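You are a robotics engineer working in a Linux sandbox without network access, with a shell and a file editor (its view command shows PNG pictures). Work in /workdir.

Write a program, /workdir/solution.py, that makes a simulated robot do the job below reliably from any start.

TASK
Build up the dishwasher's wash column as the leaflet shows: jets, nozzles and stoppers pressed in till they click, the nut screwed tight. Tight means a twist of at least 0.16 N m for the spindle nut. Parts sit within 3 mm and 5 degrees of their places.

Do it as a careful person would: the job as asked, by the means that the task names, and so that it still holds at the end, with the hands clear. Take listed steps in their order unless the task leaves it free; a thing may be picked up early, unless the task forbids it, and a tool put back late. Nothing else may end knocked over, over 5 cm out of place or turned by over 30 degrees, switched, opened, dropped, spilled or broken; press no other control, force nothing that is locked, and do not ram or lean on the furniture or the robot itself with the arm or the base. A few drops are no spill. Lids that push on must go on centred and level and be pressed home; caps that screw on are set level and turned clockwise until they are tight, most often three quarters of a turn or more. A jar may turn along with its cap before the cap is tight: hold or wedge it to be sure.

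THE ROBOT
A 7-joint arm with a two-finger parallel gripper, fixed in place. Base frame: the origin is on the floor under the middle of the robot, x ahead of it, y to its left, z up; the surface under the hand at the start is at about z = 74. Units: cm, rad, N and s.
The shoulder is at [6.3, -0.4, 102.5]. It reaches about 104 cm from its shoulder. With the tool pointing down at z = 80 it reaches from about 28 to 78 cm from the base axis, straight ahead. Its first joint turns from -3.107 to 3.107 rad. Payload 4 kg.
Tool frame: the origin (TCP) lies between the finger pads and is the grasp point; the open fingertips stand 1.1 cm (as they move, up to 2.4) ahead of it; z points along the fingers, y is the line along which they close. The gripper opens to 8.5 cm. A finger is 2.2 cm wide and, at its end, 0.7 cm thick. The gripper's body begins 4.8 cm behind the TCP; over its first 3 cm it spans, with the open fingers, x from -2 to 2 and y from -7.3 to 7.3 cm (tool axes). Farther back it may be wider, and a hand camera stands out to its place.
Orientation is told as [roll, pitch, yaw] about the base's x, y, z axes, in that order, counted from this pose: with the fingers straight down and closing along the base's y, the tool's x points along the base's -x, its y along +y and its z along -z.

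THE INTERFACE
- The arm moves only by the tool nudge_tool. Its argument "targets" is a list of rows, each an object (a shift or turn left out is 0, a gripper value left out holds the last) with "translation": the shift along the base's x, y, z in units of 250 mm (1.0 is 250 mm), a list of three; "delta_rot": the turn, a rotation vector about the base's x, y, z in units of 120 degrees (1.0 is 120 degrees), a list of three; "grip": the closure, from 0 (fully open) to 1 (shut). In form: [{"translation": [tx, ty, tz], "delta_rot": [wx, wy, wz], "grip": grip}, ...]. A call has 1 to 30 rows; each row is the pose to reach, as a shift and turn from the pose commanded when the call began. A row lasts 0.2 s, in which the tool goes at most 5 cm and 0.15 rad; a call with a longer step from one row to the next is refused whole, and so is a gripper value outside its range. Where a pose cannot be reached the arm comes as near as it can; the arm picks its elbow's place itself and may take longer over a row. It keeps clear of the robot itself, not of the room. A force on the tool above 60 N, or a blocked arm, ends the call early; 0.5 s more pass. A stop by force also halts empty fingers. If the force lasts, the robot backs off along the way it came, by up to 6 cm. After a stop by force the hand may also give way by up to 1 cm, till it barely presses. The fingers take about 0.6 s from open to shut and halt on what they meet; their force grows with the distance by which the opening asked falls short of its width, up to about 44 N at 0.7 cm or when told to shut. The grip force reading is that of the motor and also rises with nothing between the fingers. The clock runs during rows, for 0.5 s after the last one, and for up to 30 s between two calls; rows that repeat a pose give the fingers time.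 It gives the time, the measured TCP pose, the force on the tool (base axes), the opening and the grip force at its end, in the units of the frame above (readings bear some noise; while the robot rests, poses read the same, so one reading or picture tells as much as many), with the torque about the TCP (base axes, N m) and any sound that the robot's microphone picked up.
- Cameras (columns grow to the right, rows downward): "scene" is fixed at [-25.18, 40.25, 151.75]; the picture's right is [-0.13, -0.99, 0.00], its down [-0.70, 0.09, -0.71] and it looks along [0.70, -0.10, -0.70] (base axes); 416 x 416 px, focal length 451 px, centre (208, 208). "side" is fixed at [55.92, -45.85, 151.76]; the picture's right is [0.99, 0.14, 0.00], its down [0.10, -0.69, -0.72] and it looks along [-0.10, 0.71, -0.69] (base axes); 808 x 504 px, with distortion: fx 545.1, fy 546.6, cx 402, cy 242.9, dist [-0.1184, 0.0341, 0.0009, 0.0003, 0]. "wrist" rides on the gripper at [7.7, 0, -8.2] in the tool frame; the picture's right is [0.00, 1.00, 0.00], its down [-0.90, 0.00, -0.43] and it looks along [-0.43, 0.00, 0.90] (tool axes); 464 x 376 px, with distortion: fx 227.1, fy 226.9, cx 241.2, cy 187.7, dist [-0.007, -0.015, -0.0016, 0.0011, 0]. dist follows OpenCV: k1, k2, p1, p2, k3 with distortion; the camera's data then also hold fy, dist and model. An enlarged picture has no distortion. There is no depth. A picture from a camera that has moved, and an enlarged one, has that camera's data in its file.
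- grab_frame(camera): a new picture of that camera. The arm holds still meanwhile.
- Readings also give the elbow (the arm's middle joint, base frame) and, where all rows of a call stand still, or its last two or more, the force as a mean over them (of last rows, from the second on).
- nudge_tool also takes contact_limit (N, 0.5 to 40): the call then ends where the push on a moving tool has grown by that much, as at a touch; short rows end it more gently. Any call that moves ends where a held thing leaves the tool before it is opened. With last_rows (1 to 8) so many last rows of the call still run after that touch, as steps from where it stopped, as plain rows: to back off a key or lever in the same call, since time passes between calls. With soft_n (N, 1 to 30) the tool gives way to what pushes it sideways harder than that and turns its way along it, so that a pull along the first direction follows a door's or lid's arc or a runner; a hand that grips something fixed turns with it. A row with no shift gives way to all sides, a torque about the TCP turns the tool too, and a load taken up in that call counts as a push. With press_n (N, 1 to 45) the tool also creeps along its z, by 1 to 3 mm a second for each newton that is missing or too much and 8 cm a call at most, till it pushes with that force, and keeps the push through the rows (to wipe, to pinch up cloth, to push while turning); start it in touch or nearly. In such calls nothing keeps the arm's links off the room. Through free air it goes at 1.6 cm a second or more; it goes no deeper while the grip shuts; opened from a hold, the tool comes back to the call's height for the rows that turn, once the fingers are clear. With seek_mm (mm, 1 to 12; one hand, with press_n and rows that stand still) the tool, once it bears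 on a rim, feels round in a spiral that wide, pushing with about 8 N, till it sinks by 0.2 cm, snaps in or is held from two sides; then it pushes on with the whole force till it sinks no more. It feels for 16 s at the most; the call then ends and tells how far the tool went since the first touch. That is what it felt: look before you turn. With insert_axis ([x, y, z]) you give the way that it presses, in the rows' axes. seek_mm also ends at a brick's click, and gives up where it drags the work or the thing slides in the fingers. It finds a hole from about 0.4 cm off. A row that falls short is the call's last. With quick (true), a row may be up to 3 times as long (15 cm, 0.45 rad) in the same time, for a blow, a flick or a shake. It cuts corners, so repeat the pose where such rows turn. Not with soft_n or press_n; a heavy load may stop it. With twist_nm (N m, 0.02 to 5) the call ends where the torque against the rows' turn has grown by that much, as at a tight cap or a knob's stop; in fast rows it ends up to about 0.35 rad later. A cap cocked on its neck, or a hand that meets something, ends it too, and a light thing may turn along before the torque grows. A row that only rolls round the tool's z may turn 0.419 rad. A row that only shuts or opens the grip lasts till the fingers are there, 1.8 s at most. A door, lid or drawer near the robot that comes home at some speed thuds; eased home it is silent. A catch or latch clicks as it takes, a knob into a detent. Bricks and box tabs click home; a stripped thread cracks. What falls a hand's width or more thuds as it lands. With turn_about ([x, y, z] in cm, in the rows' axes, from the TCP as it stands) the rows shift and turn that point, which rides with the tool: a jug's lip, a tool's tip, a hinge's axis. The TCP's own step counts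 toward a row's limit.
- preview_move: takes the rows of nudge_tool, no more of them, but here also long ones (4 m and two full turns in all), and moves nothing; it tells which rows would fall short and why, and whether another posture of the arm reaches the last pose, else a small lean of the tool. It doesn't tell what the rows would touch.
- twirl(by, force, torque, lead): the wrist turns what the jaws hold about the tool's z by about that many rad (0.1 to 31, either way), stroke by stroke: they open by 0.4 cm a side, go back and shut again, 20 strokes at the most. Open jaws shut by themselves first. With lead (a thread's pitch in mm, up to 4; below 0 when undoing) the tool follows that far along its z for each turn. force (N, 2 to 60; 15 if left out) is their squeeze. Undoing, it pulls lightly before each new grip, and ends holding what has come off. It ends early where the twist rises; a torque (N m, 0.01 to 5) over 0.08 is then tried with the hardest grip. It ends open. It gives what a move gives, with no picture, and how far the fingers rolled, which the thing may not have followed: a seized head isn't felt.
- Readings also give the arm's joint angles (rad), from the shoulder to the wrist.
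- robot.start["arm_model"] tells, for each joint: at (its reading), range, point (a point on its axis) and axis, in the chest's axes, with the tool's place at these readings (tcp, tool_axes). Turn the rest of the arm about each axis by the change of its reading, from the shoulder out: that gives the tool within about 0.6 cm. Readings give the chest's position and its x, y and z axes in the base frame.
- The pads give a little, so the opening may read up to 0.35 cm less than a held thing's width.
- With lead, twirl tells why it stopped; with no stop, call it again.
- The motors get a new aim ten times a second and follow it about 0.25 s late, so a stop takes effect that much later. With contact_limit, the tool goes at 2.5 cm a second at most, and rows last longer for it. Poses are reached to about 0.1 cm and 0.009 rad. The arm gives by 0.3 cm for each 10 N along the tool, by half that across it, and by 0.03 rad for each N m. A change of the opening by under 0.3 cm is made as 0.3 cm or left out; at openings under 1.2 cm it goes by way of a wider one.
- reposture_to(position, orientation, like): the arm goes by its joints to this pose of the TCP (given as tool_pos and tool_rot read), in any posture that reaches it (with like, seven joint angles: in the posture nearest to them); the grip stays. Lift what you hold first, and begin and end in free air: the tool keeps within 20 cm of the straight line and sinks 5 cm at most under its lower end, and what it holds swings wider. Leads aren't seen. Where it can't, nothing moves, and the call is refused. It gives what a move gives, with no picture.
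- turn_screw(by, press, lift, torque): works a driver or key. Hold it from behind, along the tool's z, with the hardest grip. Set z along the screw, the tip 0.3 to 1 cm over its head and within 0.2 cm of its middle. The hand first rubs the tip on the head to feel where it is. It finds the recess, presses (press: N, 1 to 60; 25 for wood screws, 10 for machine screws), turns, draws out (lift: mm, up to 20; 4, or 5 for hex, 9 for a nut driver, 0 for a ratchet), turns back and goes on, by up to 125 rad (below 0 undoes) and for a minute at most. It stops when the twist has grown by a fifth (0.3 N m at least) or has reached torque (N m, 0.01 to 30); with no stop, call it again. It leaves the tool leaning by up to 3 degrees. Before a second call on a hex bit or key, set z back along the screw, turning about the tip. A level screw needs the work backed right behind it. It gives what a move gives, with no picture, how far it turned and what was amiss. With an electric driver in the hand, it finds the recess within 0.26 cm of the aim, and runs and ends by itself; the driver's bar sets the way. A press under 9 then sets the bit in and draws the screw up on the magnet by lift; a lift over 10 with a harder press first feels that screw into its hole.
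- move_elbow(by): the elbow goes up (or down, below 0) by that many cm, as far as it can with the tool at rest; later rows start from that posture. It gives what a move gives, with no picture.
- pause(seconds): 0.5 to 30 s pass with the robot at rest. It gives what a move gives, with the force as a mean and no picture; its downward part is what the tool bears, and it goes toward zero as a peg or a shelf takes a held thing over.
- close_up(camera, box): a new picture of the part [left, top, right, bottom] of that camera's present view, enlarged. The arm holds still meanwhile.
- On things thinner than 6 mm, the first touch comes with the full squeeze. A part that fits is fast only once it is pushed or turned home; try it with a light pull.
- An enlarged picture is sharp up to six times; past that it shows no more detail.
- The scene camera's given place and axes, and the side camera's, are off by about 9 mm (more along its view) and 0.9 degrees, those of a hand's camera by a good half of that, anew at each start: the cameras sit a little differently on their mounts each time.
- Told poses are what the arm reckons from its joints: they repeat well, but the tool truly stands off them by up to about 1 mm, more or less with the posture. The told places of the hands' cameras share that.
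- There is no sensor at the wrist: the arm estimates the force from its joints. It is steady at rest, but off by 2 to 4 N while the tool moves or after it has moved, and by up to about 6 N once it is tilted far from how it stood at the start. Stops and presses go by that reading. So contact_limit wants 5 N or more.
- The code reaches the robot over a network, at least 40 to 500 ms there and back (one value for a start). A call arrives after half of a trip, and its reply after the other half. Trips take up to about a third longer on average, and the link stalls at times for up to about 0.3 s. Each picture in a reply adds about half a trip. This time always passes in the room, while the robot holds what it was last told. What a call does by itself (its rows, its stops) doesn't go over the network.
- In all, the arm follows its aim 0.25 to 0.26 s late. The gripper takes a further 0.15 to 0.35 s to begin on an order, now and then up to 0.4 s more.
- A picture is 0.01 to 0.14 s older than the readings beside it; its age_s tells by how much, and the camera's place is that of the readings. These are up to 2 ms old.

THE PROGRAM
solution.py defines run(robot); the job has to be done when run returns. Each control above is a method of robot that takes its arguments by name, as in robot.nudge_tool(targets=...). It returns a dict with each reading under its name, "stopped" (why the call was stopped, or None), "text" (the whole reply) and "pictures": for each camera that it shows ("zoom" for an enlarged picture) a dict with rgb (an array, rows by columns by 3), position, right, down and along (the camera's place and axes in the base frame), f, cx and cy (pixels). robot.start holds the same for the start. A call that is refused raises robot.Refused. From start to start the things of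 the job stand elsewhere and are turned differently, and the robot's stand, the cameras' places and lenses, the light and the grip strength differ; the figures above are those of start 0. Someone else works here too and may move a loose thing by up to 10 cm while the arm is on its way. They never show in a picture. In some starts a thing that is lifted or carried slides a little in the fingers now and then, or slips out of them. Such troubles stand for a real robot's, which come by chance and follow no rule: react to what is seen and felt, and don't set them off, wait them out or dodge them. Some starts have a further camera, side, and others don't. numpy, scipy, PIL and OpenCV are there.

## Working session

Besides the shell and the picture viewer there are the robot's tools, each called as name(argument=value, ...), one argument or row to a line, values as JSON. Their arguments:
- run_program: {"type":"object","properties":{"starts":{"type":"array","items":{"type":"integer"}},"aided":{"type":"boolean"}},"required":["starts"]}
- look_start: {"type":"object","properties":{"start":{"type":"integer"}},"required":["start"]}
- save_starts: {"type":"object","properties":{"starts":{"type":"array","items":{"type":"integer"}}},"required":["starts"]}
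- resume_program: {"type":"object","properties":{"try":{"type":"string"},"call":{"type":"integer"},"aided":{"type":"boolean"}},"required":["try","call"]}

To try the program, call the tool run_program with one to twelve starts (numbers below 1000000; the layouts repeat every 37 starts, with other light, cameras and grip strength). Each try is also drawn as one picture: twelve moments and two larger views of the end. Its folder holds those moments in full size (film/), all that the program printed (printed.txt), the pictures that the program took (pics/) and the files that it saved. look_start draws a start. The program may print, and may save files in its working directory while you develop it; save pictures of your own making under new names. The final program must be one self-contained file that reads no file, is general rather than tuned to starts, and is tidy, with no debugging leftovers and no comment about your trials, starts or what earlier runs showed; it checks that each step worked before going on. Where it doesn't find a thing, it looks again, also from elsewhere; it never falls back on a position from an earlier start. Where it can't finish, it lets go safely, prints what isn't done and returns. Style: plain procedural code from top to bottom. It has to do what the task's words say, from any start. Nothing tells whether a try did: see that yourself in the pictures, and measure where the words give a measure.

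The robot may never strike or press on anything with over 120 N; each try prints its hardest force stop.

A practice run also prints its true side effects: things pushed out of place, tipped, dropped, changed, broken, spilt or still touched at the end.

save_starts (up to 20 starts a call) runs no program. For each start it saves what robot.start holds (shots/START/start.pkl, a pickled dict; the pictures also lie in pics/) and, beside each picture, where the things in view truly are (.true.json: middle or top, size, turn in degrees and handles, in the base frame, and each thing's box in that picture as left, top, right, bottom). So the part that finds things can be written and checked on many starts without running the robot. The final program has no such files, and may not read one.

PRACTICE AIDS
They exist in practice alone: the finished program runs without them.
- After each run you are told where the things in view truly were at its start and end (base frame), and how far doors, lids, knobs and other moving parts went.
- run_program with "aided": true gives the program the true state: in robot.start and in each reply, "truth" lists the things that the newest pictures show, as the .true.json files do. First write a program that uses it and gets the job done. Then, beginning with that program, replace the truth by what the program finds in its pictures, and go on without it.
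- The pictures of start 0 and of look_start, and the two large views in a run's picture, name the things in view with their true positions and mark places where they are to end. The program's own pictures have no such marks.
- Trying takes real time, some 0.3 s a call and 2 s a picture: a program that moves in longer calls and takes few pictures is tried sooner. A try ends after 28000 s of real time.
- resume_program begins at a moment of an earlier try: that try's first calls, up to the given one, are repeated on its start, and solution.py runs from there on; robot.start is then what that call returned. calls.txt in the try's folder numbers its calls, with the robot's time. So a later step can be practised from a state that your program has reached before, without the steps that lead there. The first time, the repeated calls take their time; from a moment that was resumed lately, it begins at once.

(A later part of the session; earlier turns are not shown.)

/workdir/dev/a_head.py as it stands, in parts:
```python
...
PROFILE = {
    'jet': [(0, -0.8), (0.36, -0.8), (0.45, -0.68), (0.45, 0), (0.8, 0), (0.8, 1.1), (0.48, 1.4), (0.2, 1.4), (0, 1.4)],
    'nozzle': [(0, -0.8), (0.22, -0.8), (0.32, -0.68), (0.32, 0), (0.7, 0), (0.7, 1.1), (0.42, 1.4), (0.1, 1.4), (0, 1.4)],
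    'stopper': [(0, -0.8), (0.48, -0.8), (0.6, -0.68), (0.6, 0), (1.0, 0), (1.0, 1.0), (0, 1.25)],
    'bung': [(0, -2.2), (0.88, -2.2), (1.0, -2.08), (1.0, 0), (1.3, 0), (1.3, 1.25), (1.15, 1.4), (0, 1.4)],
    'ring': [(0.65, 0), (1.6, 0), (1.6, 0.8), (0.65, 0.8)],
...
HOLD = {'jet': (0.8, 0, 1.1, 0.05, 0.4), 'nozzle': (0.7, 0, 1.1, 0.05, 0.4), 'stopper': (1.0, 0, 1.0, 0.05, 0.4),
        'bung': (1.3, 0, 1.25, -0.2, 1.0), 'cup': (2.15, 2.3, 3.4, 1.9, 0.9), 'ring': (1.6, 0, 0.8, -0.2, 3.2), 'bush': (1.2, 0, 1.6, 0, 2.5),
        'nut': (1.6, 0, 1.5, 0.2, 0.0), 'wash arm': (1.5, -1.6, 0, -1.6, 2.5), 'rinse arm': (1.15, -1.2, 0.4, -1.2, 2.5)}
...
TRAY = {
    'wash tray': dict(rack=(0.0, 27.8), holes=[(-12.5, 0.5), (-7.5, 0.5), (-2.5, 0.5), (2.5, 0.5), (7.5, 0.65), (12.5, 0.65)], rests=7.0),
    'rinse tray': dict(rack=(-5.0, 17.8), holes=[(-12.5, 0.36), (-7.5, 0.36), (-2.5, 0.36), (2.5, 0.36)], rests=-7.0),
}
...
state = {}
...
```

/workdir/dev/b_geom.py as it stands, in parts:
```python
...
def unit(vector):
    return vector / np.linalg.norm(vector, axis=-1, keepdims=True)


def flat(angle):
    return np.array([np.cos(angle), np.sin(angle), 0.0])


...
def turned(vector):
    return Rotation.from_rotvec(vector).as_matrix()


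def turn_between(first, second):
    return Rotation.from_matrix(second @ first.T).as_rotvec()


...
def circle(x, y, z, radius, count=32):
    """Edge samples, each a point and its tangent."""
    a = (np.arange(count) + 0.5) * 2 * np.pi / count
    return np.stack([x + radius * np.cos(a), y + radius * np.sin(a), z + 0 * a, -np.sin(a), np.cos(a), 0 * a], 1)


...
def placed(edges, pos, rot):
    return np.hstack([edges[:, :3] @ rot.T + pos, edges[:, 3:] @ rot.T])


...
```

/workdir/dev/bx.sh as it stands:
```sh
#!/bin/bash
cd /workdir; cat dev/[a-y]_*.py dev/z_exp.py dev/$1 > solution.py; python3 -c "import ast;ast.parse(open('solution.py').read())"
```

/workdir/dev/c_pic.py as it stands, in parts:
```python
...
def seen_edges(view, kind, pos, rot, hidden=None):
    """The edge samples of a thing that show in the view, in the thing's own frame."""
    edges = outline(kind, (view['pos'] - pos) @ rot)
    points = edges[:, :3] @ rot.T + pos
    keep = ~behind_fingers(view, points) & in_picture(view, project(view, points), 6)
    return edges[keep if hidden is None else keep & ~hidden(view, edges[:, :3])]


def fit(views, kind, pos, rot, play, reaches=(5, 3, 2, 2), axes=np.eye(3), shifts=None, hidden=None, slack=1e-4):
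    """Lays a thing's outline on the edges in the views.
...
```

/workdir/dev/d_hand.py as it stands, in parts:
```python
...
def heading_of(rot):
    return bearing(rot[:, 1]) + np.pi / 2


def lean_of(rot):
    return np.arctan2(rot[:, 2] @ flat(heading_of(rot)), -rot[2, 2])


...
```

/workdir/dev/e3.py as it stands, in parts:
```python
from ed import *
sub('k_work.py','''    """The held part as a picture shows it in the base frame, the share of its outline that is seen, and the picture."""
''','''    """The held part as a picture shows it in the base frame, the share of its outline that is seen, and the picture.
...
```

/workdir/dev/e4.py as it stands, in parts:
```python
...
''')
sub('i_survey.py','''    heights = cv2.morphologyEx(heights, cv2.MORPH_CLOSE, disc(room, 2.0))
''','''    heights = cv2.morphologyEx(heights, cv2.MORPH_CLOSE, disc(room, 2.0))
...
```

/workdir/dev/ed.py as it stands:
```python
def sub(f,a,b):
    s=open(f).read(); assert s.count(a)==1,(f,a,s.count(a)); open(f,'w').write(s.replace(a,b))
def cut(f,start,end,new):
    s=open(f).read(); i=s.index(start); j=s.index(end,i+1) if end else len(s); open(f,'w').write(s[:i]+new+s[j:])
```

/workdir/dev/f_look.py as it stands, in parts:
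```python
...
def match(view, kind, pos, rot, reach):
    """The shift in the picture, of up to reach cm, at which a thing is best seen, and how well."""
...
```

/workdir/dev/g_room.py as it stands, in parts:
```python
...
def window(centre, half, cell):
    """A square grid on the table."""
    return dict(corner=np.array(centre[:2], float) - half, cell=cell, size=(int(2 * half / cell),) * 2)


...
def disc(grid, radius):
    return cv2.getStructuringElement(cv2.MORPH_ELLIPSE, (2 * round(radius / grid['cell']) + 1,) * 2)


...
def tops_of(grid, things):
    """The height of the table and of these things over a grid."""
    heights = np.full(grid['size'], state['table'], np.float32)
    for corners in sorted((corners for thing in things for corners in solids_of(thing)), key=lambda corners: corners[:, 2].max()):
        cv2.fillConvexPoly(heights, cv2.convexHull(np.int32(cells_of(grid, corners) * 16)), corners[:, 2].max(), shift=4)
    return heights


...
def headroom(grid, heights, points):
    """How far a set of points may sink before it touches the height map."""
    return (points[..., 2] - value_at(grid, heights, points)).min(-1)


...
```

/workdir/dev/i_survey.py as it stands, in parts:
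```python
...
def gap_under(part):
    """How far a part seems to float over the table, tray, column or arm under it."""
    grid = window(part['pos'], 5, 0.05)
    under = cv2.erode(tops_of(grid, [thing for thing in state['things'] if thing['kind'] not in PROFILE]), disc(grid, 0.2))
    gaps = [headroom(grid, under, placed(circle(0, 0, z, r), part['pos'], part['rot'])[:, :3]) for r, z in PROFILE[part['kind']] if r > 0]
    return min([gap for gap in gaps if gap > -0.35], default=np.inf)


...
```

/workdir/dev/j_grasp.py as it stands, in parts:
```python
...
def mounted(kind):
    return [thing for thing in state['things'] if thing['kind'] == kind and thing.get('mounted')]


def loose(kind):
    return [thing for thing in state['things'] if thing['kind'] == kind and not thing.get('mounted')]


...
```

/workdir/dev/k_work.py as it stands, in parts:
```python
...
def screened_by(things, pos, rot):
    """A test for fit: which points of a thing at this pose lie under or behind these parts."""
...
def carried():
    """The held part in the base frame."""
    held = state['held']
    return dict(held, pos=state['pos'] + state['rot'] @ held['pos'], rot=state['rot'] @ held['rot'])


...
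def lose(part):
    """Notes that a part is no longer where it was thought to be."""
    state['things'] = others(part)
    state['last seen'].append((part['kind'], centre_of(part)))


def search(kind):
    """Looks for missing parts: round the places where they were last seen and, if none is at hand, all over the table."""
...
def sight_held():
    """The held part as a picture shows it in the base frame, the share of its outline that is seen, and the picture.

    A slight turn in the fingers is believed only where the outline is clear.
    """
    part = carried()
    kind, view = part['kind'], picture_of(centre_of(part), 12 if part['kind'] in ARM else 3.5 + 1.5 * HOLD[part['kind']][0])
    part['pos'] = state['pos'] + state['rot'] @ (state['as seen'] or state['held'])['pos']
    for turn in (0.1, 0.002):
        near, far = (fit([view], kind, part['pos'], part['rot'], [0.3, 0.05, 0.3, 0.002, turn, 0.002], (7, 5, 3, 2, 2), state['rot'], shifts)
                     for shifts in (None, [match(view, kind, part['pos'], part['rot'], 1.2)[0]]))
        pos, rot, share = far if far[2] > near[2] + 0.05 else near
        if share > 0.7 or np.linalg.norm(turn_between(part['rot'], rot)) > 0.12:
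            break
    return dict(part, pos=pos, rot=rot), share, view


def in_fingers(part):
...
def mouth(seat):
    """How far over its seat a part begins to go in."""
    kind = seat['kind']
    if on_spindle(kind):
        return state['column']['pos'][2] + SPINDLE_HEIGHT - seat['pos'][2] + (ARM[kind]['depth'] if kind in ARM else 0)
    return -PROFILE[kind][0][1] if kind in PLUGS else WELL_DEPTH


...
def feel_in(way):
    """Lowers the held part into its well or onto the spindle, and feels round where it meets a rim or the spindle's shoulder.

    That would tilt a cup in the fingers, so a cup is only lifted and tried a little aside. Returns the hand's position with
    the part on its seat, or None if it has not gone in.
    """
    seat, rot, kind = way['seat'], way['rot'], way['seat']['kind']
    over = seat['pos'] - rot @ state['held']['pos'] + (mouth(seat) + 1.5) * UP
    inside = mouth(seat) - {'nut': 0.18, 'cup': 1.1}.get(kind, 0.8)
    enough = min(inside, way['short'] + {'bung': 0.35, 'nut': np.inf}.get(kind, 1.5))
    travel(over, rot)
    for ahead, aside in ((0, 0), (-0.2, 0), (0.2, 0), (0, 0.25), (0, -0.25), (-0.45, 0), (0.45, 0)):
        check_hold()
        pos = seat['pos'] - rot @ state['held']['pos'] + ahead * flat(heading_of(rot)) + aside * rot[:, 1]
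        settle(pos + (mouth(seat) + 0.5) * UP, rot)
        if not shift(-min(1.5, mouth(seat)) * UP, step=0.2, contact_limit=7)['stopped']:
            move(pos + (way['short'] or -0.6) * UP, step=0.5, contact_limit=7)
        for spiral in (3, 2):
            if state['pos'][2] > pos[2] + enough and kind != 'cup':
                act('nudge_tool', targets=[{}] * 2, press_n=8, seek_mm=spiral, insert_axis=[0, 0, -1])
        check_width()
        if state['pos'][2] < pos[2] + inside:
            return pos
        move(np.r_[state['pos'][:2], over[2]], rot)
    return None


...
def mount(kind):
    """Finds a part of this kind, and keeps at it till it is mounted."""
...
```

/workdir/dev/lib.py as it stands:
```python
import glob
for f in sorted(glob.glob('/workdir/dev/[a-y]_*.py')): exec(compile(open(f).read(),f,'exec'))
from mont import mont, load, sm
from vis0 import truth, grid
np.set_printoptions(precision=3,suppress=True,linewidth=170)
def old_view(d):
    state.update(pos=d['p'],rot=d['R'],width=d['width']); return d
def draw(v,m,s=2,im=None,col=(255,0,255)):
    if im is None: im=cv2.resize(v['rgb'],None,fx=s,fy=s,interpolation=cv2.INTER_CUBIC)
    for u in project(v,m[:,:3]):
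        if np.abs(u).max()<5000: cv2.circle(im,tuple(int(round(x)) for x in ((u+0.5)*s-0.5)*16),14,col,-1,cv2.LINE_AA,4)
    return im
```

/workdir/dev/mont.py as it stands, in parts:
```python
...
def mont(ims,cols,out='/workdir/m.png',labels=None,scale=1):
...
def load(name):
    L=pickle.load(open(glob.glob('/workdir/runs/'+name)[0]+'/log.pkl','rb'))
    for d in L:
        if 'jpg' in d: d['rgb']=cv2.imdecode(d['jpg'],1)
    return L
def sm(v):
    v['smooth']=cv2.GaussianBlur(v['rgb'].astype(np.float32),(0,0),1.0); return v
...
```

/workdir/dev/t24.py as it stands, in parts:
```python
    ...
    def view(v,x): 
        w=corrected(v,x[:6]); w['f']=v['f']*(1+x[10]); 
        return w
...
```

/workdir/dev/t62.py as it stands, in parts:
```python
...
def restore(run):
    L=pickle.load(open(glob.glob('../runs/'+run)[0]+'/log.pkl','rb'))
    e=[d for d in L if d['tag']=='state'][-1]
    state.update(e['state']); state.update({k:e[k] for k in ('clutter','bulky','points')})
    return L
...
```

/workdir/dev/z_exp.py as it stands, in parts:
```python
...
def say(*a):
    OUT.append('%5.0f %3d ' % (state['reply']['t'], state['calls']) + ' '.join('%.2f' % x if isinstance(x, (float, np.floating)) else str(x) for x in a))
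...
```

```bash
cd /workdir/dev; cat mont.py; cat > t75.py <<'E'
from lib import *
import pickle,re
rows=[];ims=[]
for d in sorted(glob.glob('../runs/0[34]*_start*')):
    run=d.split('/')[-1]
    if int(run[:3]) not in (32,33,37,39,41,46): continue
    try: T=open(d+'/out.txt').read().split('\n')
    except: continue
    kind=None; cur=None; cases=[]
    for l in T:
        m=re.search(r'MOUNT (.*)',l)
        if m: kind=m.group(1)
        if kind=='cup':
            if ' seat [' in l and 'plan' not in l: cur=[l]
            elif cur is not None:
                cur.append(l)
                if ' fed ' in l or 'SETBACK' in l:
                    if 'held d' in cur[1]: cases.append((int(cur[1].split('#')[1]), any('.feel_in 7' in x for x in cur), -6.2 if '-6.2' in cur[0] else 6.2))
                    cur=None
    if not cases: continue
    L=load(run); byn={x['n']:x for x in L if 'n' in x}
    col=[x for x in L if x['tag']=='state'][0]['state']['column']
    for n,miss,x in cases:
        v=byn[n]; h=v['held']; part=dict(kind='cup',pos=v['p']+v['R']@h['pos'],rot=v['R']@h['rot'])
        seen=v['fits'][-1]
        hid=screened_by([dict(kind='cup',pos=seen[1],rot=seen[2])],col['pos'],col['rot'])
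        def hidden(view,pts):
            rays=unit(pts@col['rot'].T+col['pos']-view['pos'])
            return np.any([np.linalg.norm(np.cross(rays,seen[1]+z*seen[2][:,2]-view['pos']),axis=1)<2.3 for z in (0.3,3.4)],0)
        pos,rot,share=fit([v],'column',col['pos'],col['rot'],[0.2,0.2,0.001,1e-4,1e-4,1e-4],(12,7,4,3,2),hidden=hidden)
        dd=(pos-col['pos']); R=v['R']; a=flat(heading_of(R))
        e=seen_edges(v,'column',col['pos'],col['rot'],hidden)
        rows.append((miss,dd@a,dd@R[:,1],share,len(e),np.degrees(lean_of(R))))
        if miss or np.linalg.norm(dd)>0.15: print(run,n,miss,np.round(rows[-1][1:],2))
        if miss: ims.append(draw(v,placed(e,pos,rot),1,draw(v,placed(e,col['pos'],col['rot']),1),(0,255,0)))
rows=np.array(rows); ok=rows[(rows[:,0]==0)&(rows[:,4]>4)]; print(len(rows),len(ok),ok.mean(0),ok.std(0))
mont(ims,4)
E
python3 t75.py
```

```text
import sys,pickle,cv2,numpy as np,glob
def mont(ims,cols,out='/workdir/m.png',labels=None,scale=1):
    ims=[cv2.resize(i,None,fx=scale,fy=scale,interpolation=cv2.INTER_AREA if scale<1 else cv2.INTER_CUBIC) if scale!=1 else i for i in ims]
    h=max(i.shape[0] for i in ims); w=max(i.shape[1] for i in ims)
    rows=(len(ims)+cols-1)//cols
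    M=np.zeros((h*rows,w*cols,3),np.uint8)
    for k,i in enumerate(ims):
        if i.ndim==2: i=np.dstack([i]*3)
        i=np.ascontiguousarray(i).copy()
        if labels: cv2.putText(i,str(labels[k]),(3,14),0,0.5,(0,0,0),3); cv2.putText(i,str(labels[k]),(3,14),0,0.5,(255,255,0),1)
        M[k//cols*h:k//cols*h+i.shape[0],k%cols*w:k%cols*w+i.shape[1]]=i
    cv2.imwrite(out,M[:,:,::-1])
def load(name):
    L=pickle.load(open(glob.glob('/workdir/runs/'+name)[0]+'/log.pkl','rb'))
    for d in L:
        if 'jpg' in d: d['rgb']=cv2.imdecode(d['jpg'],1)
    return L
def sm(v):
    v['smooth']=cv2.GaussianBlur(v['rgb'].astype(np.float32),(0,0),1.0); return v
if __name__=='__main__':
    L=load(sys.argv[1])
    a=sys.argv[2]
    idx=eval(a) if a[0] in '[r' and a[:4] in ('rang',) or a[0]=='[' else [i for i,d in enumerate(L) if any(x in d['tag'] for x in a.split(','))]
    cols=int(sys.argv[3]) if len(sys.argv)>3 else 4
    sc=float(sys.argv[4]) if len(sys.argv)>4 else 1
    mont([L[i]['rgb'] for i in idx],cols,sys.argv[5] if len(sys.argv)>5 else '/workdir/m.png',[f"{i} {L[i]['tag']}" for i in idx],sc)Traceback (most recent call last):
  File "/workdir/dev/t75.py", line 30, in <module>
    pos,rot,share=fit([v],'column',col['pos'],col['rot'],[0.2,0.2,0.001,1e-4,1e-4,1e-4],(12,7,4,3,2),hidden=hidden)
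                  ~~~^^^^^^^^^^^^^^^^^^^^^^^^^^^^^^^^^^^^^^^^^^^^^^^^^^^^^^^^^^^^^^^^^^^^^^^^^^^^^^^^^^^^^^^^^^^^^^
  File "/workdir/dev/c_pic.py", line 123, in fit
    marks.append((number, edges[:, :3], *snap(view, placed(edges, pos + aside(number), rot), reach, shift)))
                                         ~~~~^^^^^^^^^^^^^^^^^^^^^^^^^^^^^^^^^^^^^^^^^^^^^^^^^^^^^^^^^^^^^
  File "/workdir/dev/c_pic.py", line 54, in snap
    strip = sum(sample(view['smooth'], pixels[:, None] + steps[:, None] * normals[:, None] + aside * (normals[:, ::-1] * [-1, 1])[:, None])
            ~~~^^^^^^^^^^^^^^^^^^^^^^^^^^^^^^^^^^^^^^^^^^^^^^^^^^^^^^^^^^^^^^^^^^^^^^^^^^^^^^^^^^^^^^^^^^^^^^^^^^^^^^^^^^^^^^^^^^^^^^^^^^^^
                for aside in (-1.5, 0, 1.5)) / 3
                ^^^^^^^^^^^^^^^^^^^^^^^^^^^^
  File "/workdir/dev/c_pic.py", line 54, in <genexpr>
    strip = sum(sample(view['smooth'], pixels[:, None] + steps[:, None] * normals[:, None] + aside * (normals[:, ::-1] * [-1, 1])[:, None])
                       ~~~~^^^^^^^^^^
KeyError: 'smooth'
```

```bash
cd /workdir/dev; sed -i "s/v=byn\[n\]; h=v/v=sm(byn[n]); h=v/" t75.py; python3 t75.py
```

```text
032_start74 81 True [-0.04  0.04  1.    9.    1.28]
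032_start74 86 True [-0.02  0.04  1.    8.    1.63]
032_start77 114 True [-0.1  -0.04  1.    8.    1.16]
032_start77 119 True [ 0.   0.   0.   3.  20.4]
032_start84 81 True [-0.08 -0.03  1.    8.   -3.42]
032_start84 86 True [-0.08 -0.03  0.78  9.   11.35]
032_start87 81 True [-0.16  0.01  1.    8.    1.18]
033_start39 90 True [-0.09 -0.01  1.    8.    0.73]
033_start75 86 True [-0.05  0.06  0.9  10.   10.97]
033_start82 86 True [-0.07 -0.01  1.    8.    0.59]
033_start83 81 True [0.01 0.03 1.   8.   0.9 ]
033_start92 81 True [-0.06 -0.07  1.    8.    0.28]
033_start92 86 True [-0.1   0.04  0.88  8.    0.95]
033_start93 81 True [-0.11 -0.03  0.88  8.    0.61]
037_start114 86 True [-0.04  0.04  1.   12.   19.73]
037_start115 81 True [-0.02  0.01  1.    7.    0.46]
037_start120 81 True [-0.02 -0.07  1.    7.   -0.84]
037_start120 87 True [ 0.03 -0.06  1.    8.   -0.34]
037_start122 83 True [-0.06 -0.    0.88  7.   -0.02]
037_start125 85 True [-0.05  0.03  1.    8.    0.15]
046_start34 81 True [-0.02  0.06  1.    8.   -1.15]
046_start62 81 True [-0.02  0.02  1.    9.   -0.88]
141 113 [ 0.    -0.029  0.002  0.954  7.885  2.154] [0.    0.032 0.026 0.082 1.381 8.242]
```

View /workdir/m.png

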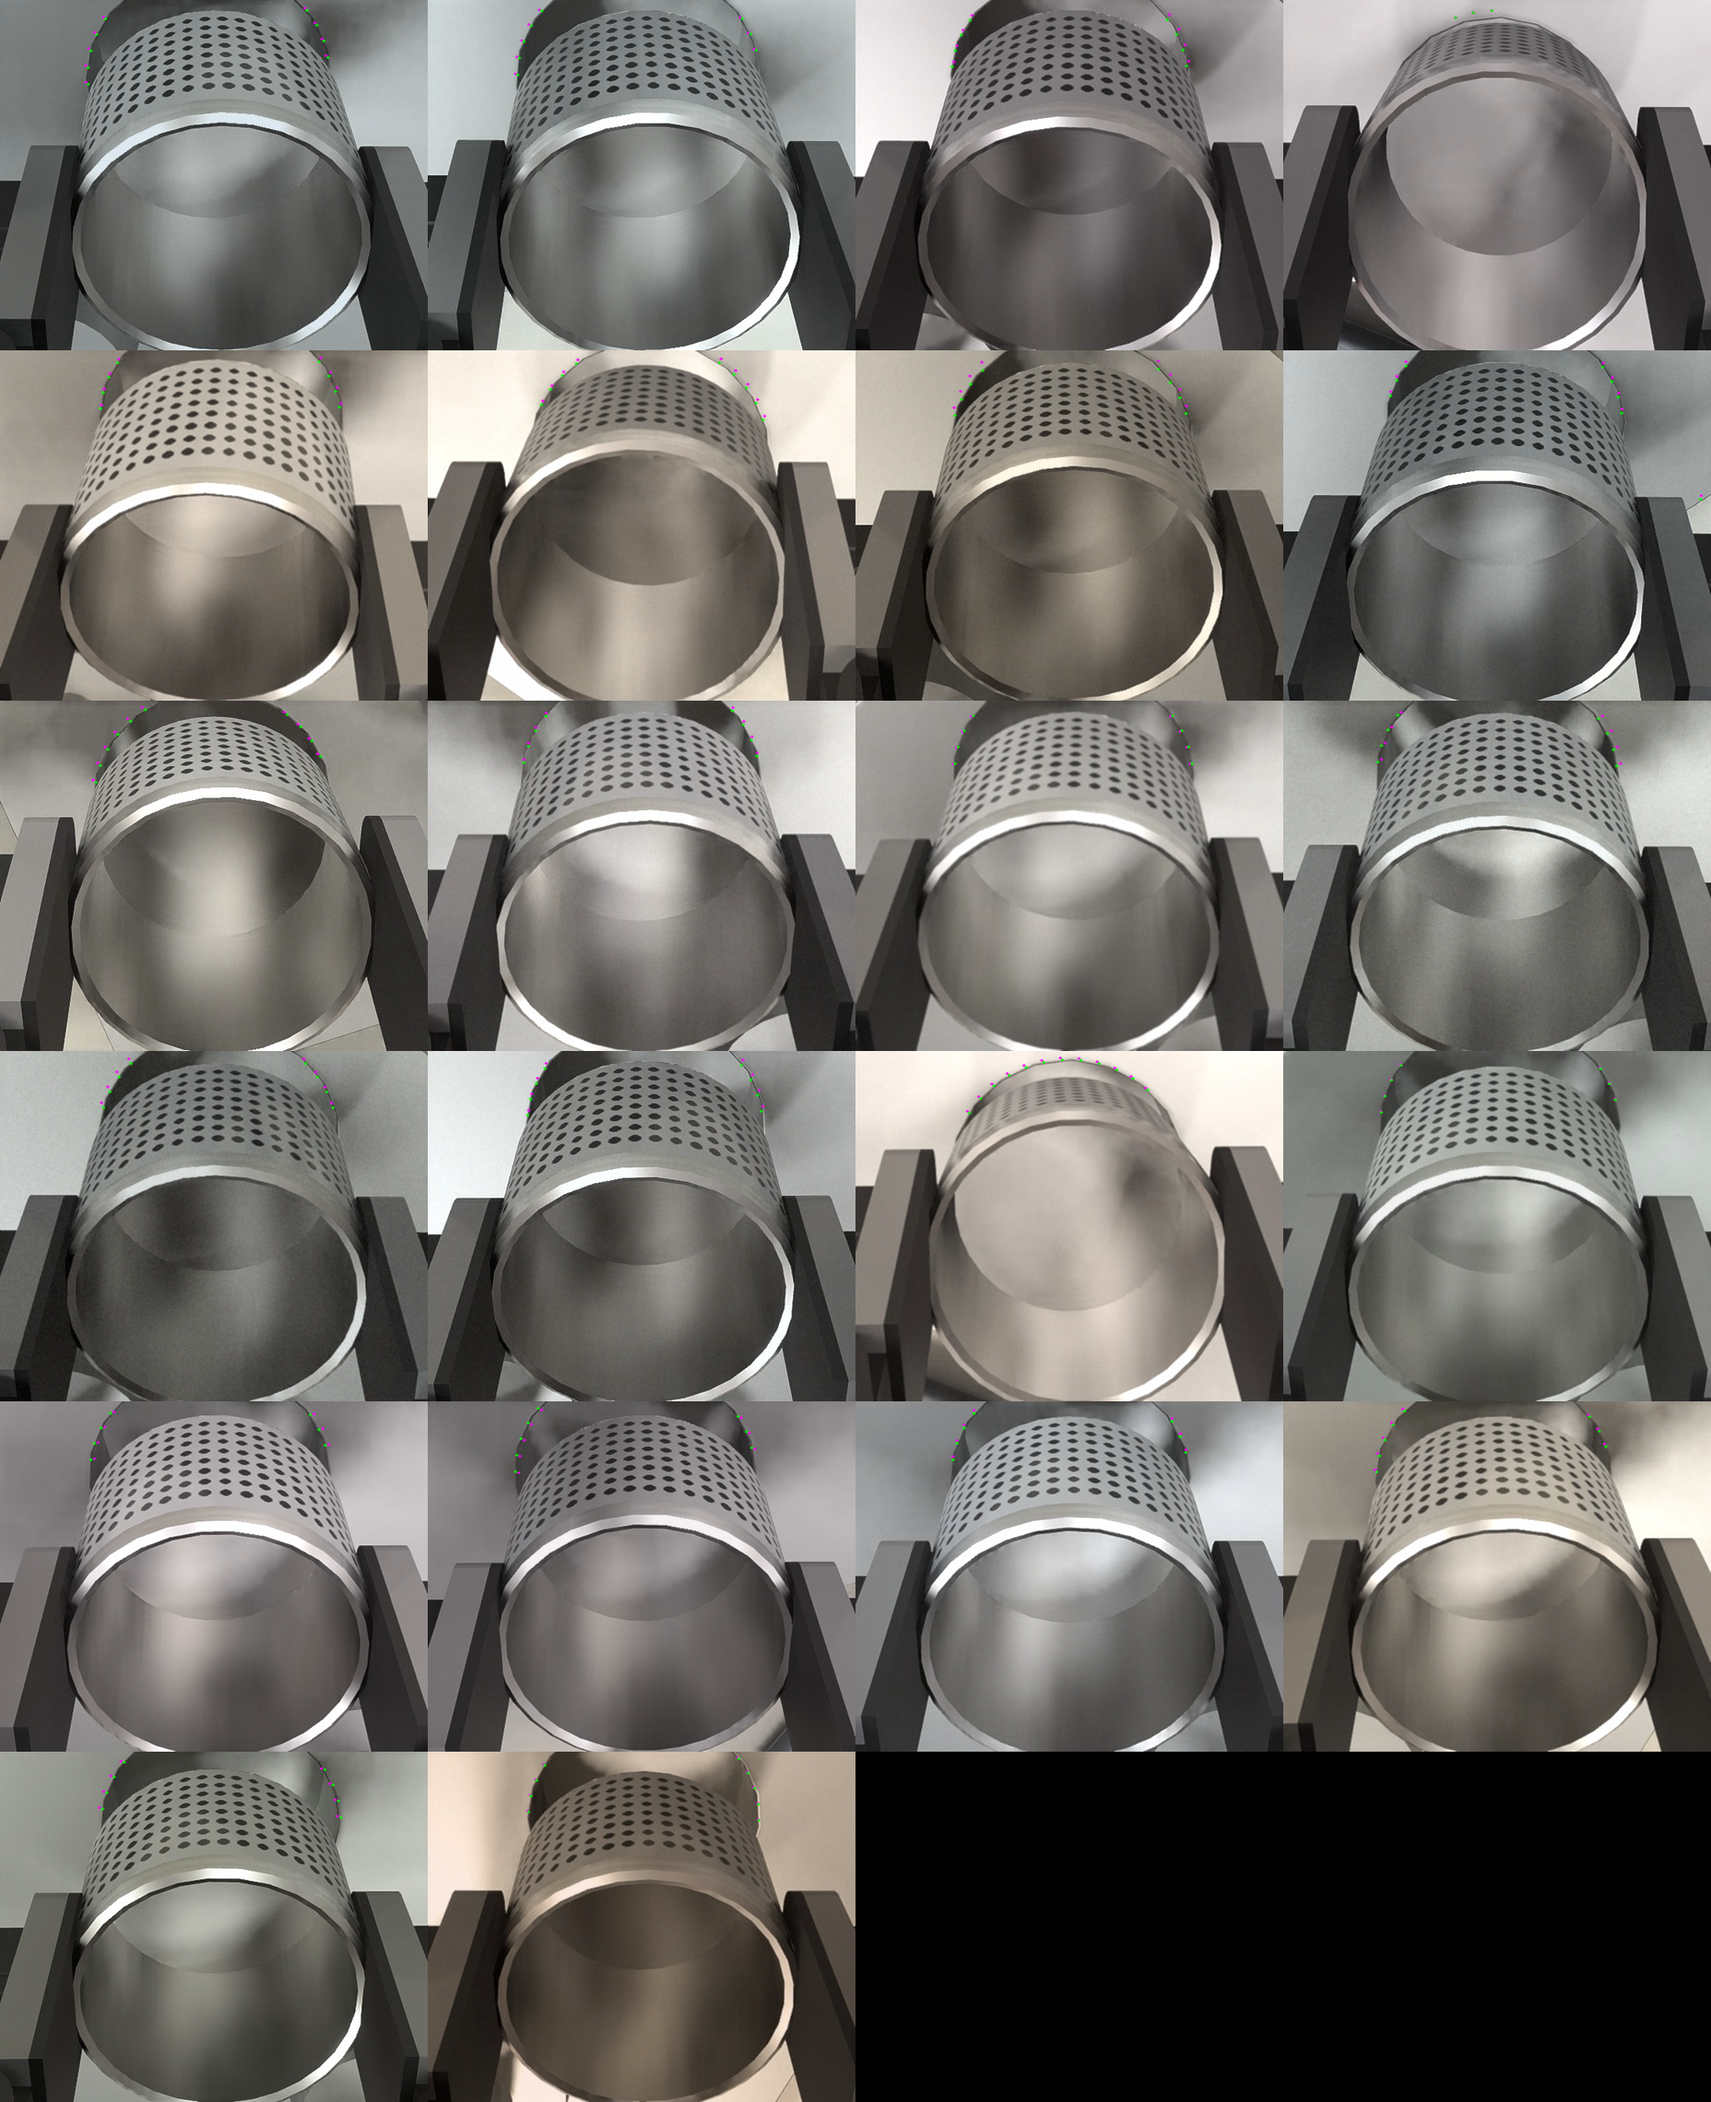

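```bash
cd /workdir/dev; cat > t76.py <<'E'
import glob,re,numpy as np
np.set_printoptions(precision=2,suppress=True,linewidth=170)
rows=[]
num=lambda s:[float(x) for x in re.findall(r'-?\d+\.?\d*',s)]
for d in sorted(glob.glob('../runs/0[34]*_start*')):
    run=d.split('/')[-1]
    if int(run[:3]) not in (32,33,37,39,41,46): continue
    try: T=open(d+'/out.txt').read().split('\n')
    except: continue
    kind=None; cur=None
    for l in T:
        m=re.search(r'MOUNT (.*)',l)
        if m: kind=m.group(1)
        if kind=='cup':
            if 'plan cup seat' in l: cur=[l]
            elif cur is not None:
                cur.append(l)
                if ' fed ' in l or 'SETBACK' in l:
                    H=[x for x in cur if 'held d' in x]
                    if len(H)>=2 and ' tilt 0' in cur[0] or len(H)>=2 and ' tilt 1 ' in cur[0] or len(H)>=2 and ' tilt 2 ' in cur[0]:
                        z=num(cur[0].split('[')[1])[2]; h=num(H[0].split('[')[1])[:3]; h2=num(H[1].split('[')[1])[:3]
                        tk=[x for x in cur if 'taken' in x][0]; lean=num(tk.split('lean')[1])[0]; pl=num(cur[0].split('lean')[1])[0]
                        miss=any('.feel_in 7' in x for x in cur)
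                        rows.append((miss,z,h[0],h[2],h2[0],h2[2],lean-pl,pl))
                        if miss or abs(h[2])>0.12: print(run,np.array(rows[-1]))
                    cur=None
r=np.array(rows); print(len(r)); ok=r[r[:,0]==0]; print(ok.mean(0),ok.std(0)); print(np.sort(r[:,1]))
E
python3 t76.py
```

```text
032_start74 [ 1.   76.11 -0.07 -0.   -0.08  0.1   1.    0.  ]
032_start74 [ 1.   76.11 -0.06  0.01 -0.03  0.04  1.    0.  ]
032_start77 [ 1.   76.17  0.01 -0.09  0.03 -0.02  1.    0.  ]
032_start77 [ 1.   76.18  0.1  -0.06  0.11 -0.08  0.   20.  ]
032_start84 [ 1.   76.12 -0.03 -0.05 -0.06  0.07  1.   -5.  ]
032_start84 [ 1.   76.13  0.   -0.05 -0.01  0.01  1.   10.  ]
032_start87 [ 1.   76.06  0.01 -0.06 -0.02  0.04  1.    0.  ]
033_start39 [ 1.   76.11  0.04 -0.1  -0.    0.    1.    0.  ]
033_start75 [ 1.   76.12  0.03 -0.05 -0.01  0.01  1.   10.  ]
033_start82 [ 1.   76.09 -0.06 -0.1  -0.01  0.01  1.    0.  ]
033_start83 [ 1.   76.09 -0.02  0.09  0.06 -0.09  1.    0.  ]
033_start88 [ 0.   76.13  0.06 -0.13  0.   -0.    1.    0.  ]
033_start91 [ 0.   76.05  0.04 -0.14  0.02 -0.03  1.    0.  ]
033_start92 [ 1.   76.13  0.03 -0.07  0.01 -0.02  0.    0.  ]
033_start92 [ 1.   76.12  0.06 -0.09 -0.   -0.    1.    0.  ]
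033_start93 [ 1.   76.12 -0.   -0.01  0.01 -0.    1.    0.  ]
037_start111 [ 0.   76.08  0.13 -0.17  0.01 -0.01 -0.    0.  ]
037_start111 [ 0.   76.08  0.12 -0.18  0.    0.   -0.    0.  ]
037_start112 [ 0.   76.11  0.09 -0.16  0.    0.   -1.    0.  ]
037_start112 [ 0.   76.1   0.13 -0.18  0.02 -0.03 -0.    0.  ]
037_start114 [ 0.   76.06  0.07 -0.13  0.   -0.03 -1.    0.  ]
037_start114 [ 1.   76.06  0.05 -0.1   0.09 -0.08  0.   20.  ]
037_start115 [ 1.   76.12  0.12 -0.17  0.01 -0.02  0.    0.  ]
037_start115 [ 0.   76.11  0.08 -0.2  -0.01  0.01 -1.    0.  ]
037_start117 [ 0.   76.12  0.1  -0.14  0.01  0.01  0.   10.  ]
037_start118 [ 0.   76.06  0.09 -0.19  0.   -0.01 -0.    0.  ]
037_start118 [ 0.   76.06  0.14 -0.18  0.01 -0.    0.   10.  ]
037_start119 [ 0.   76.13  0.15 -0.2   0.01 -0.01 -0.    0.  ]
037_start120 [ 1.   76.13  0.12 -0.19  0.01 -0.02 -1.    0.  ]
037_start120 [ 0.   76.13  0.14 -0.23  0.09  0.4  -0.    0.  ]
037_start121 [ 0.   76.08  0.13 -0.16 -0.03  0.03 -1.   10.  ]
037_start122 [ 1.   76.09  0.05 -0.13  0.03 -0.05  0.    0.  ]
037_start122 [ 0.   76.09  0.13 -0.17 -0.01  0.01 -1.   10.  ]
037_start125 [ 1.   76.12  0.1  -0.18  0.   -0.    0.    0.  ]
037_start125 [ 0.   76.12  0.08 -0.2  -0.    0.   -0.    0.  ]
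041_start27 [ 0.   75.71  0.02  0.14  0.   -0.01  0.   45.  ]
046_start34 [ 1.   76.09  0.05 -0.04 -0.03  0.02 -1.    0.  ]
046_start62 [ 1.   76.31 -0.1   0.15 -0.03  0.03 -1.    0.  ]
139
[ 0.   76.09  0.03 -0.05  0.01 -0.    0.07  3.31] [ 0.    0.12  0.05  0.06  0.03  0.05  0.66 10.26]
[75.69 75.7  75.71 75.71 75.71 75.73 75.8  76.02 76.02 76.04 76.04 76.05 76.05 76.06 76.06 76.06 76.06 76.06 76.06 76.06 76.06 76.07 76.07 76.07 76.07 76.07 76.07 76.07
 76.07 76.07 76.08 76.08 76.08 76.08 76.08 76.08 76.08 76.08 76.08 76.08 76.08 76.08 76.09 76.09 76.09 76.09 76.09 76.09 76.09 76.09 76.09 76.09 76.09 76.09 76.09 76.1
 76.1  76.1  76.1  76.1  76.1  76.1  76.1  76.1  76.1  76.1  76.1  76.1  76.1  76.1  76.1  76.1  76.1  76.1  76.1  76.11 76.11 76.11 76.11 76.11 76.11 76.11 76.11 76.11
 76.11 76.11 76.11 76.11 76.11 76.11 76.11 76.12 76.12 76.12 76.12 76.12 76.12 76.12 76.12 76.12 76.12 76.12 76.12 76.12 76.12 76.12 76.12 76.12 76.12 76.12 76.12 76.13
 76.13 76.13 76.13 76.13 76.13 76.13 76.13 76.13 76.13 76.13 76.13 76.14 76.14 76.14 76.15 76.16 76.16 76.17 76.17 76.18 76.18 76.18 76.18 76.18 76.18 76.31 76.78]
```

```bash
cd /workdir/dev; sed -i 's/(32,33,37,39,41,46)/(39,41,46)/' t76.py; python3 t76.py | head -6; grep "identify cup" ../runs/046_start62/out.txt; cat > t77.py <<'E'
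from t62 import *
L=restore('046_start62'); S=[d for d in L if d['tag']=='state'][0]['state']; state.update(S)
p=loose('cup')[0]; print(p['pos'],p['rot'][:,2],gap_under(p))
grid=window(p['pos'],5,0.05)
under = cv2.erode(tops_of(grid, [thing for thing in state['things'] if thing['kind'] not in PROFILE]), disc(grid, 0.2))
print([(r,z,headroom(grid, under, placed(circle(0, 0, z, r), p['pos'], p['rot'])[:, :3])) for r, z in PROFILE['cup'] if r > 0])
print(np.unique(under))
for t in state['things']:
    if t['kind'] in TRAY: print(t['kind'],t['pos'],(p['pos']-t['pos'])@t['rot'])
E
python3 t77.py
```

```text
041_start27 [ 0.   75.71  0.02  0.14  0.   -0.01  0.   45.  ]
046_start34 [ 1.   76.09  0.05 -0.04 -0.03  0.02 -1.    0.  ]
046_start62 [ 1.   76.31 -0.1   0.15 -0.03  0.03 -1.    0.  ]
68
[ 0.   76.08  0.02 -0.01  0.01 -0.01 -0.24  3.94] [ 0.    0.14  0.04  0.04  0.03  0.03  0.43 11.23]
[75.69 75.7  75.71 75.71 75.71 76.02 76.02 76.04 76.04 76.06 76.06 76.07 76.07 76.07 76.07 76.07 76.07 76.07 76.07 76.08 76.08 76.08 76.08 76.08 76.09 76.09 76.09 76.09
  248 144   identify cup [ 59.46 -41.6   76.02] share 0.80 [ 59.53 -41.44  76.08] [-0. -0.  1.] #68
  255 148   identify cup [63.26 -4.4  76.02] share 0.78 [63.3  -4.23 76.09] [-0. -0.  1.] #70
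[ 59.538 -41.438  74.426] [-0.003 -0.001  1.   ] 0.0
[(1.9, 0, np.float64(0.0)), (2.15, 0.4, np.float64(0.3991260049091494)), (2.15, 3.1, np.float64(3.099109491785171)), (2.15, 3.4, np.float64(3.399107656993607)), (1.95, 3.4, np.float64(3.399804895955299)), (1.95, 0.28, np.float64(0.2798239777874585))]
[74.02 74.42 75.02]
wash tray [48.564  2.077 74.413] [ 11.021 -43.503   0.013]
rinse tray [ 48.493 -47.936  74.42 ] [11.037  6.511  0.007]
```

```bash
cd /workdir/dev; cat > t78.py <<'E'
from lib import *
import time
def sight(v,held):
    R,p=v['R'],v['p']; kind=held['kind']
    pos0,rot0=p+R@held['pos'],R@held['rot']; out=[]
    pivot=pos0+HOLD[kind][2]*rot0[:,2]*0.9
    for a in (0,-0.1,0.1,-0.2,0.2,-0.3,0.3,-0.45,0.45):
        s=turned(a*R[:,1]); pos,rot=pivot+s@(pos0-pivot),s@rot0
        r=fit([v],kind,pos,rot,[0.3,0.05,0.3,0.002,0.1,0.002],(7,5,3,2,2),R,[match(v,kind,pos,rot,0.4)[0]])
        out.append('%3.0f:%.2f'%(np.degrees(turn_between(rot0,r[1])@R[:,1]),r[2]))
    return out
for run,ns in (('046_start62',[80,81,82,83,84,85,86,87,92,93]),('046_start34',[81,82,83]),('035_start75',[4,5,6,7,8,9]),('037_start120',[86])):
    L=load(run); byn={x['n']:x for x in L if 'n' in x}
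    for n in ns:
        v=sm(byn[n]); t=time.time(); print(run,n,*sight(v,v['held']),'%.1f'%(time.time()-t))
E
python3 t78.py
```

```text
046_start62 80  -0:0.59  -3:0.60   4:0.56 -12:0.41   9:0.39 -18:0.46  14:0.35 -30:0.45  26:0.16 0.2
046_start62 81   0:0.68  -5:0.50   4:0.51 -10:0.42   8:0.32 -17:0.42  17:0.19 -27:0.31  23:0.20 0.2
046_start62 82  -2:0.37  -6:0.62   4:0.27  -9:0.56  11:0.18 -19:0.42  16:0.19 -29:0.37  24:0.15 0.2
046_start62 83  -3:0.26  -8:0.41   3:0.21 -11:0.46   9:0.19 -16:0.63  19:0.15 -28:0.48  27:0.11 0.2
046_start62 84  -2:0.28  -8:0.28   6:0.17 -12:0.41  10:0.19 -17:0.46  15:0.15 -28:0.51  23:0.15 0.2
046_start62 85  -2:0.29  -7:0.29   5:0.25 -13:0.38  11:0.27 -18:0.47  17:0.11 -27:0.67  26:0.15 0.2
046_start62 86  -3:0.25  -7:0.25   4:0.24 -14:0.30  10:0.25 -20:0.42  18:0.19 -24:0.52  27:0.18 0.2
046_start62 87  -1:0.25  -7:0.28   4:0.27 -13:0.29  10:0.20 -20:0.39  14:0.16 -24:0.56  26:0.24 0.2
046_start62 92   0:0.61  -7:0.40   4:0.49 -12:0.38   8:0.38 -19:0.28  14:0.28 -28:0.35  24:0.21 0.2
046_start62 93   0:0.60  -4:0.43   4:0.53  -9:0.35   9:0.38 -18:0.29  14:0.27 -29:0.30  24:0.17 0.2
046_start34 81  -1:0.69  -6:0.53   4:0.56 -12:0.40   9:0.35 -18:0.42  17:0.22 -25:0.39  25:0.13 0.2
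046_start34 82  -1:0.66  -6:0.46   4:0.57 -12:0.42  10:0.38 -18:0.39  18:0.24 -25:0.41  24:0.22 0.2
046_start34 83  -1:0.69  -6:0.52   4:0.58 -12:0.40   9:0.38 -18:0.42  16:0.24 -25:0.42  25:0.20 0.2
035_start75 4   0:0.53  -6:0.40   4:0.55 -12:0.44   9:0.47 -20:0.45  15:0.28 -26:0.37  26:0.21 0.2
035_start75 5   0:0.39  -5:0.45   5:0.32 -10:0.41  10:0.36 -17:0.31  17:0.47 -26:0.27  24:0.40 0.2
035_start75 6   3:0.37  -3:0.33   6:0.30 -11:0.35  13:0.30 -16:0.37  18:0.34 -25:0.27  26:0.34 0.2
035_start75 7  -1:0.33  -4:0.36   6:0.37 -10:0.38  11:0.41 -18:0.43  15:0.29 -25:0.30  26:0.28 0.2
035_start75 8  -1:0.34  -6:0.25   6:0.45  -9:0.41  11:0.41 -18:0.39  15:0.30 -26:0.32  26:0.39 0.2
035_start75 9  -1:0.37  -4:0.36   5:0.39 -10:0.35  11:0.40 -17:0.42  15:0.31 -27:0.31  25:0.34 0.2
037_start120 86   2:0.51  -3:0.48   4:0.43 -11:0.45  10:0.25 -19:0.29  16:0.30 -29:0.45  24:0.23 0.2
```

```bash
cd /workdir/dev; python3 - <<'E'
from ed import sub, cut
sub('i_survey.py', "not in PROFILE]), disc(grid, 0.2))", "not in PROFILE]), disc(grid, 0.25))")
sub('k_work.py', """    A slight turn in the fingers is believed only where the outline is clear.
    \"\"\"
    part = carried()
""", """    A slight turn in the fingers is believed only where the outline is clear. A cup may have swung far about its rim.
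    \"\"\"
    def fitted(pos, rot, turn, reach):
        shifts = [match(view, kind, pos, rot, reach)[0]] if reach else None
        return fit([view], kind, pos, rot, [0.3, 0.05, 0.3, 0.002, turn, 0.002], (7, 5, 3, 2, 2), state['rot'], shifts)

    part = carried()
""")
sub('k_work.py', """        near, far = (fit([view], kind, part['pos'], part['rot'], [0.3, 0.05, 0.3, 0.002, turn, 0.002], (7, 5, 3, 2, 2), state['rot'], shifts)
                     for shifts in (None, [match(view, kind, part['pos'], part['rot'], 1.2)[0]]))
""", """        near, far = (fitted(part['pos'], part['rot'], turn, reach) for reach in (0, 1.2))
""")
sub('k_work.py', """            break
    return dict(part, pos=pos, rot=rot), share, view
""", """            break
    if kind == 'cup' and share < 0.5:
        rim, rots = 3 * part['rot'][:, 2], [turned(angle * state['rot'][:, 1]) @ part['rot'] for angle in np.linspace(-0.5, 0.5, 13)]
        swung = max((fitted(part['pos'] + rim - 3 * rot[:, 2], rot, 0.1, 0.4) for rot in rots), key=lambda trial: trial[2])
        pos, rot, share = swung if swung[2] > share + 0.12 else (pos, rot, share)
    return dict(part, pos=pos, rot=rot), share, view
""")
sub('k_work.py', """    inside = mouth(seat) - {'nut': 0.18, 'cup': 1.1}.get(kind, 0.8)
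""", """    inside = way['short'] + 0.45 if kind == 'cup' else mouth(seat) - (0.18 if kind == 'nut' else 0.8)
""")
E
cat > p19.py <<'E'
def experiment(robot):
    restore(state['robot'], '046_start62', 228)
    lose(mounted('cup')[0])
    search('cup')
    say([(p['pos'], p['rot'][:, 2]) for p in loose('cup')])
    mount('cup')
    mount('cup')
E
./bx.sh p19.py; grep -n "rinse arm" ../runs/046_start35/out.txt | head; tail -12 ../runs/046_start35/out.txt | cut -c1-200
```

```text
242:  811 571 MOUNT rinse arm
248:  811 571 ENDED Unfinished('the rinse arm lies where the hand cannot take it')
  808 567    .feel_in 7 p [53.94, 26.84, 84.93] F [-0.7, 0.4, 1.5] w 2.32 39.30 stop stopped in row 12: the force on the tool changed b 
  808 567    fed h 0.00 sag 0.00 
  811 571     fit sits bush share 0.77 d [-0.03 -0.01  0.01] turn [ 0. -0.  0.] #151
  811 571     fit sits bush share 0.78 d [-0.03 -0.01  0.01] turn [ 0. -0.  0.] #151
  811 571    sits True
  811 571 MOUNT rinse arm
  811 571   > search
  811 571   > TRIM
  811 571   > TRIM
  811 571   > TRIM
  811 571   > TRIM
  811 571 ENDED Unfinished('the rinse arm lies where the hand cannot take it')
```

resume_program(
  try="046_start62",
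  call=228,
)

```text
start 62: the program ran to its end; ended at 873 s after 301 calls; force stops 0; side effects: filter cup1 is still touched; picture: runs/047_start62/film.png
truly, at the start (base frame, cm): wash column middle [45.4, -23.3, 81.1], turned 93.0 degrees; filter cup middle [63.2, -4.3, 76.1], turned 33.0 degrees; filter cup middle [59.5, -41.5, 76.1], turned -90.0 degrees; drain bung middle [58.3, -50.9, 76.2], turned 179.0 degrees; slip ring middle [36.5, -4.5, 74.8], turned -90.0 degrees; slip ring middle [37.1, -43.3, 74.8], turned -127.0 degrees; spacer bush middle [48.4, -5.5, 75.2], turned 13.0 degrees; wash arm middle [52.4, 7.4, 76.5], turned 179.0 degrees; rinse arm middle [48.5, -55.0, 76.2], turned 0.0 degrees; wash jet middle [38.8, 14.3, 74.8], turned 160.0 degrees; wash jet middle [41.8, -0.6, 75.2], turned 54.0 degrees; wash jet middle [53.6, 10.7, 75.2], turned -86.0 degrees; wash jet middle [45.9, 20.5, 74.8], turned 154.0 degrees; arm stopper middle [50.2, -1.0, 75.4], turned 162.0 degrees; arm stopper middle [54.8, 20.3, 75.0], turned -114.0 degrees; rinse nozzle middle [32.7, -48.9, 75.1], turned 81.0 degrees
truly, at the end (base frame, cm): wash column middle [45.4, -23.3, 81.1], turned 93.0 degrees; filter cup middle [44.5, -29.6, 76.5], turned -122.0 degrees; filter cup middle [44.6, -29.5, 80.2], turned 28.0 degrees; drain bung middle [50.1, -23.0, 76.6], turned 74.0 degrees; slip ring middle [36.5, -4.5, 74.8], turned -90.0 degrees; slip ring middle [37.1, -43.3, 74.8], turned -127.0 degrees; spacer bush middle [48.4, -5.5, 75.2], turned 13.0 degrees; wash arm middle [52.4, 7.4, 76.5], turned 179.0 degrees; rinse arm middle [48.5, -55.0, 76.2], turned 0.0 degrees; wash jet middle [38.8, 14.3, 74.8], turned 160.0 degrees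; wash jet middle [41.8, -0.6, 75.2], turned 54.0 degrees; wash jet middle [53.6, 10.7, 75.2], turned -86.0 degrees; wash jet middle [45.9, 20.5, 74.8], turned 154.0 degrees; arm stopper middle [50.2, -1.0, 75.4], turned 162.0 degrees; arm stopper middle [54.8, 20.3, 75.0], turned -114.0 degrees; rinse nozzle middle [32.7, -48.9, 75.1], turned 107.0 degrees
ows, **options)
  File "solution.py", line 2002, in g
    if after: after(r, *a, **k)
              ~~~~~^^^^^^^^^^^^
  File "solution.py", line 2013, in _act
    if state['calls'] > state.get('limit', 9999): state['limit'] = 99999; raise KeyError('too many calls')
                                                                          ^^^^^^^^^^^^^^^^^^^^^^^^^^^^^^^^
KeyError: 'too many calls'
```

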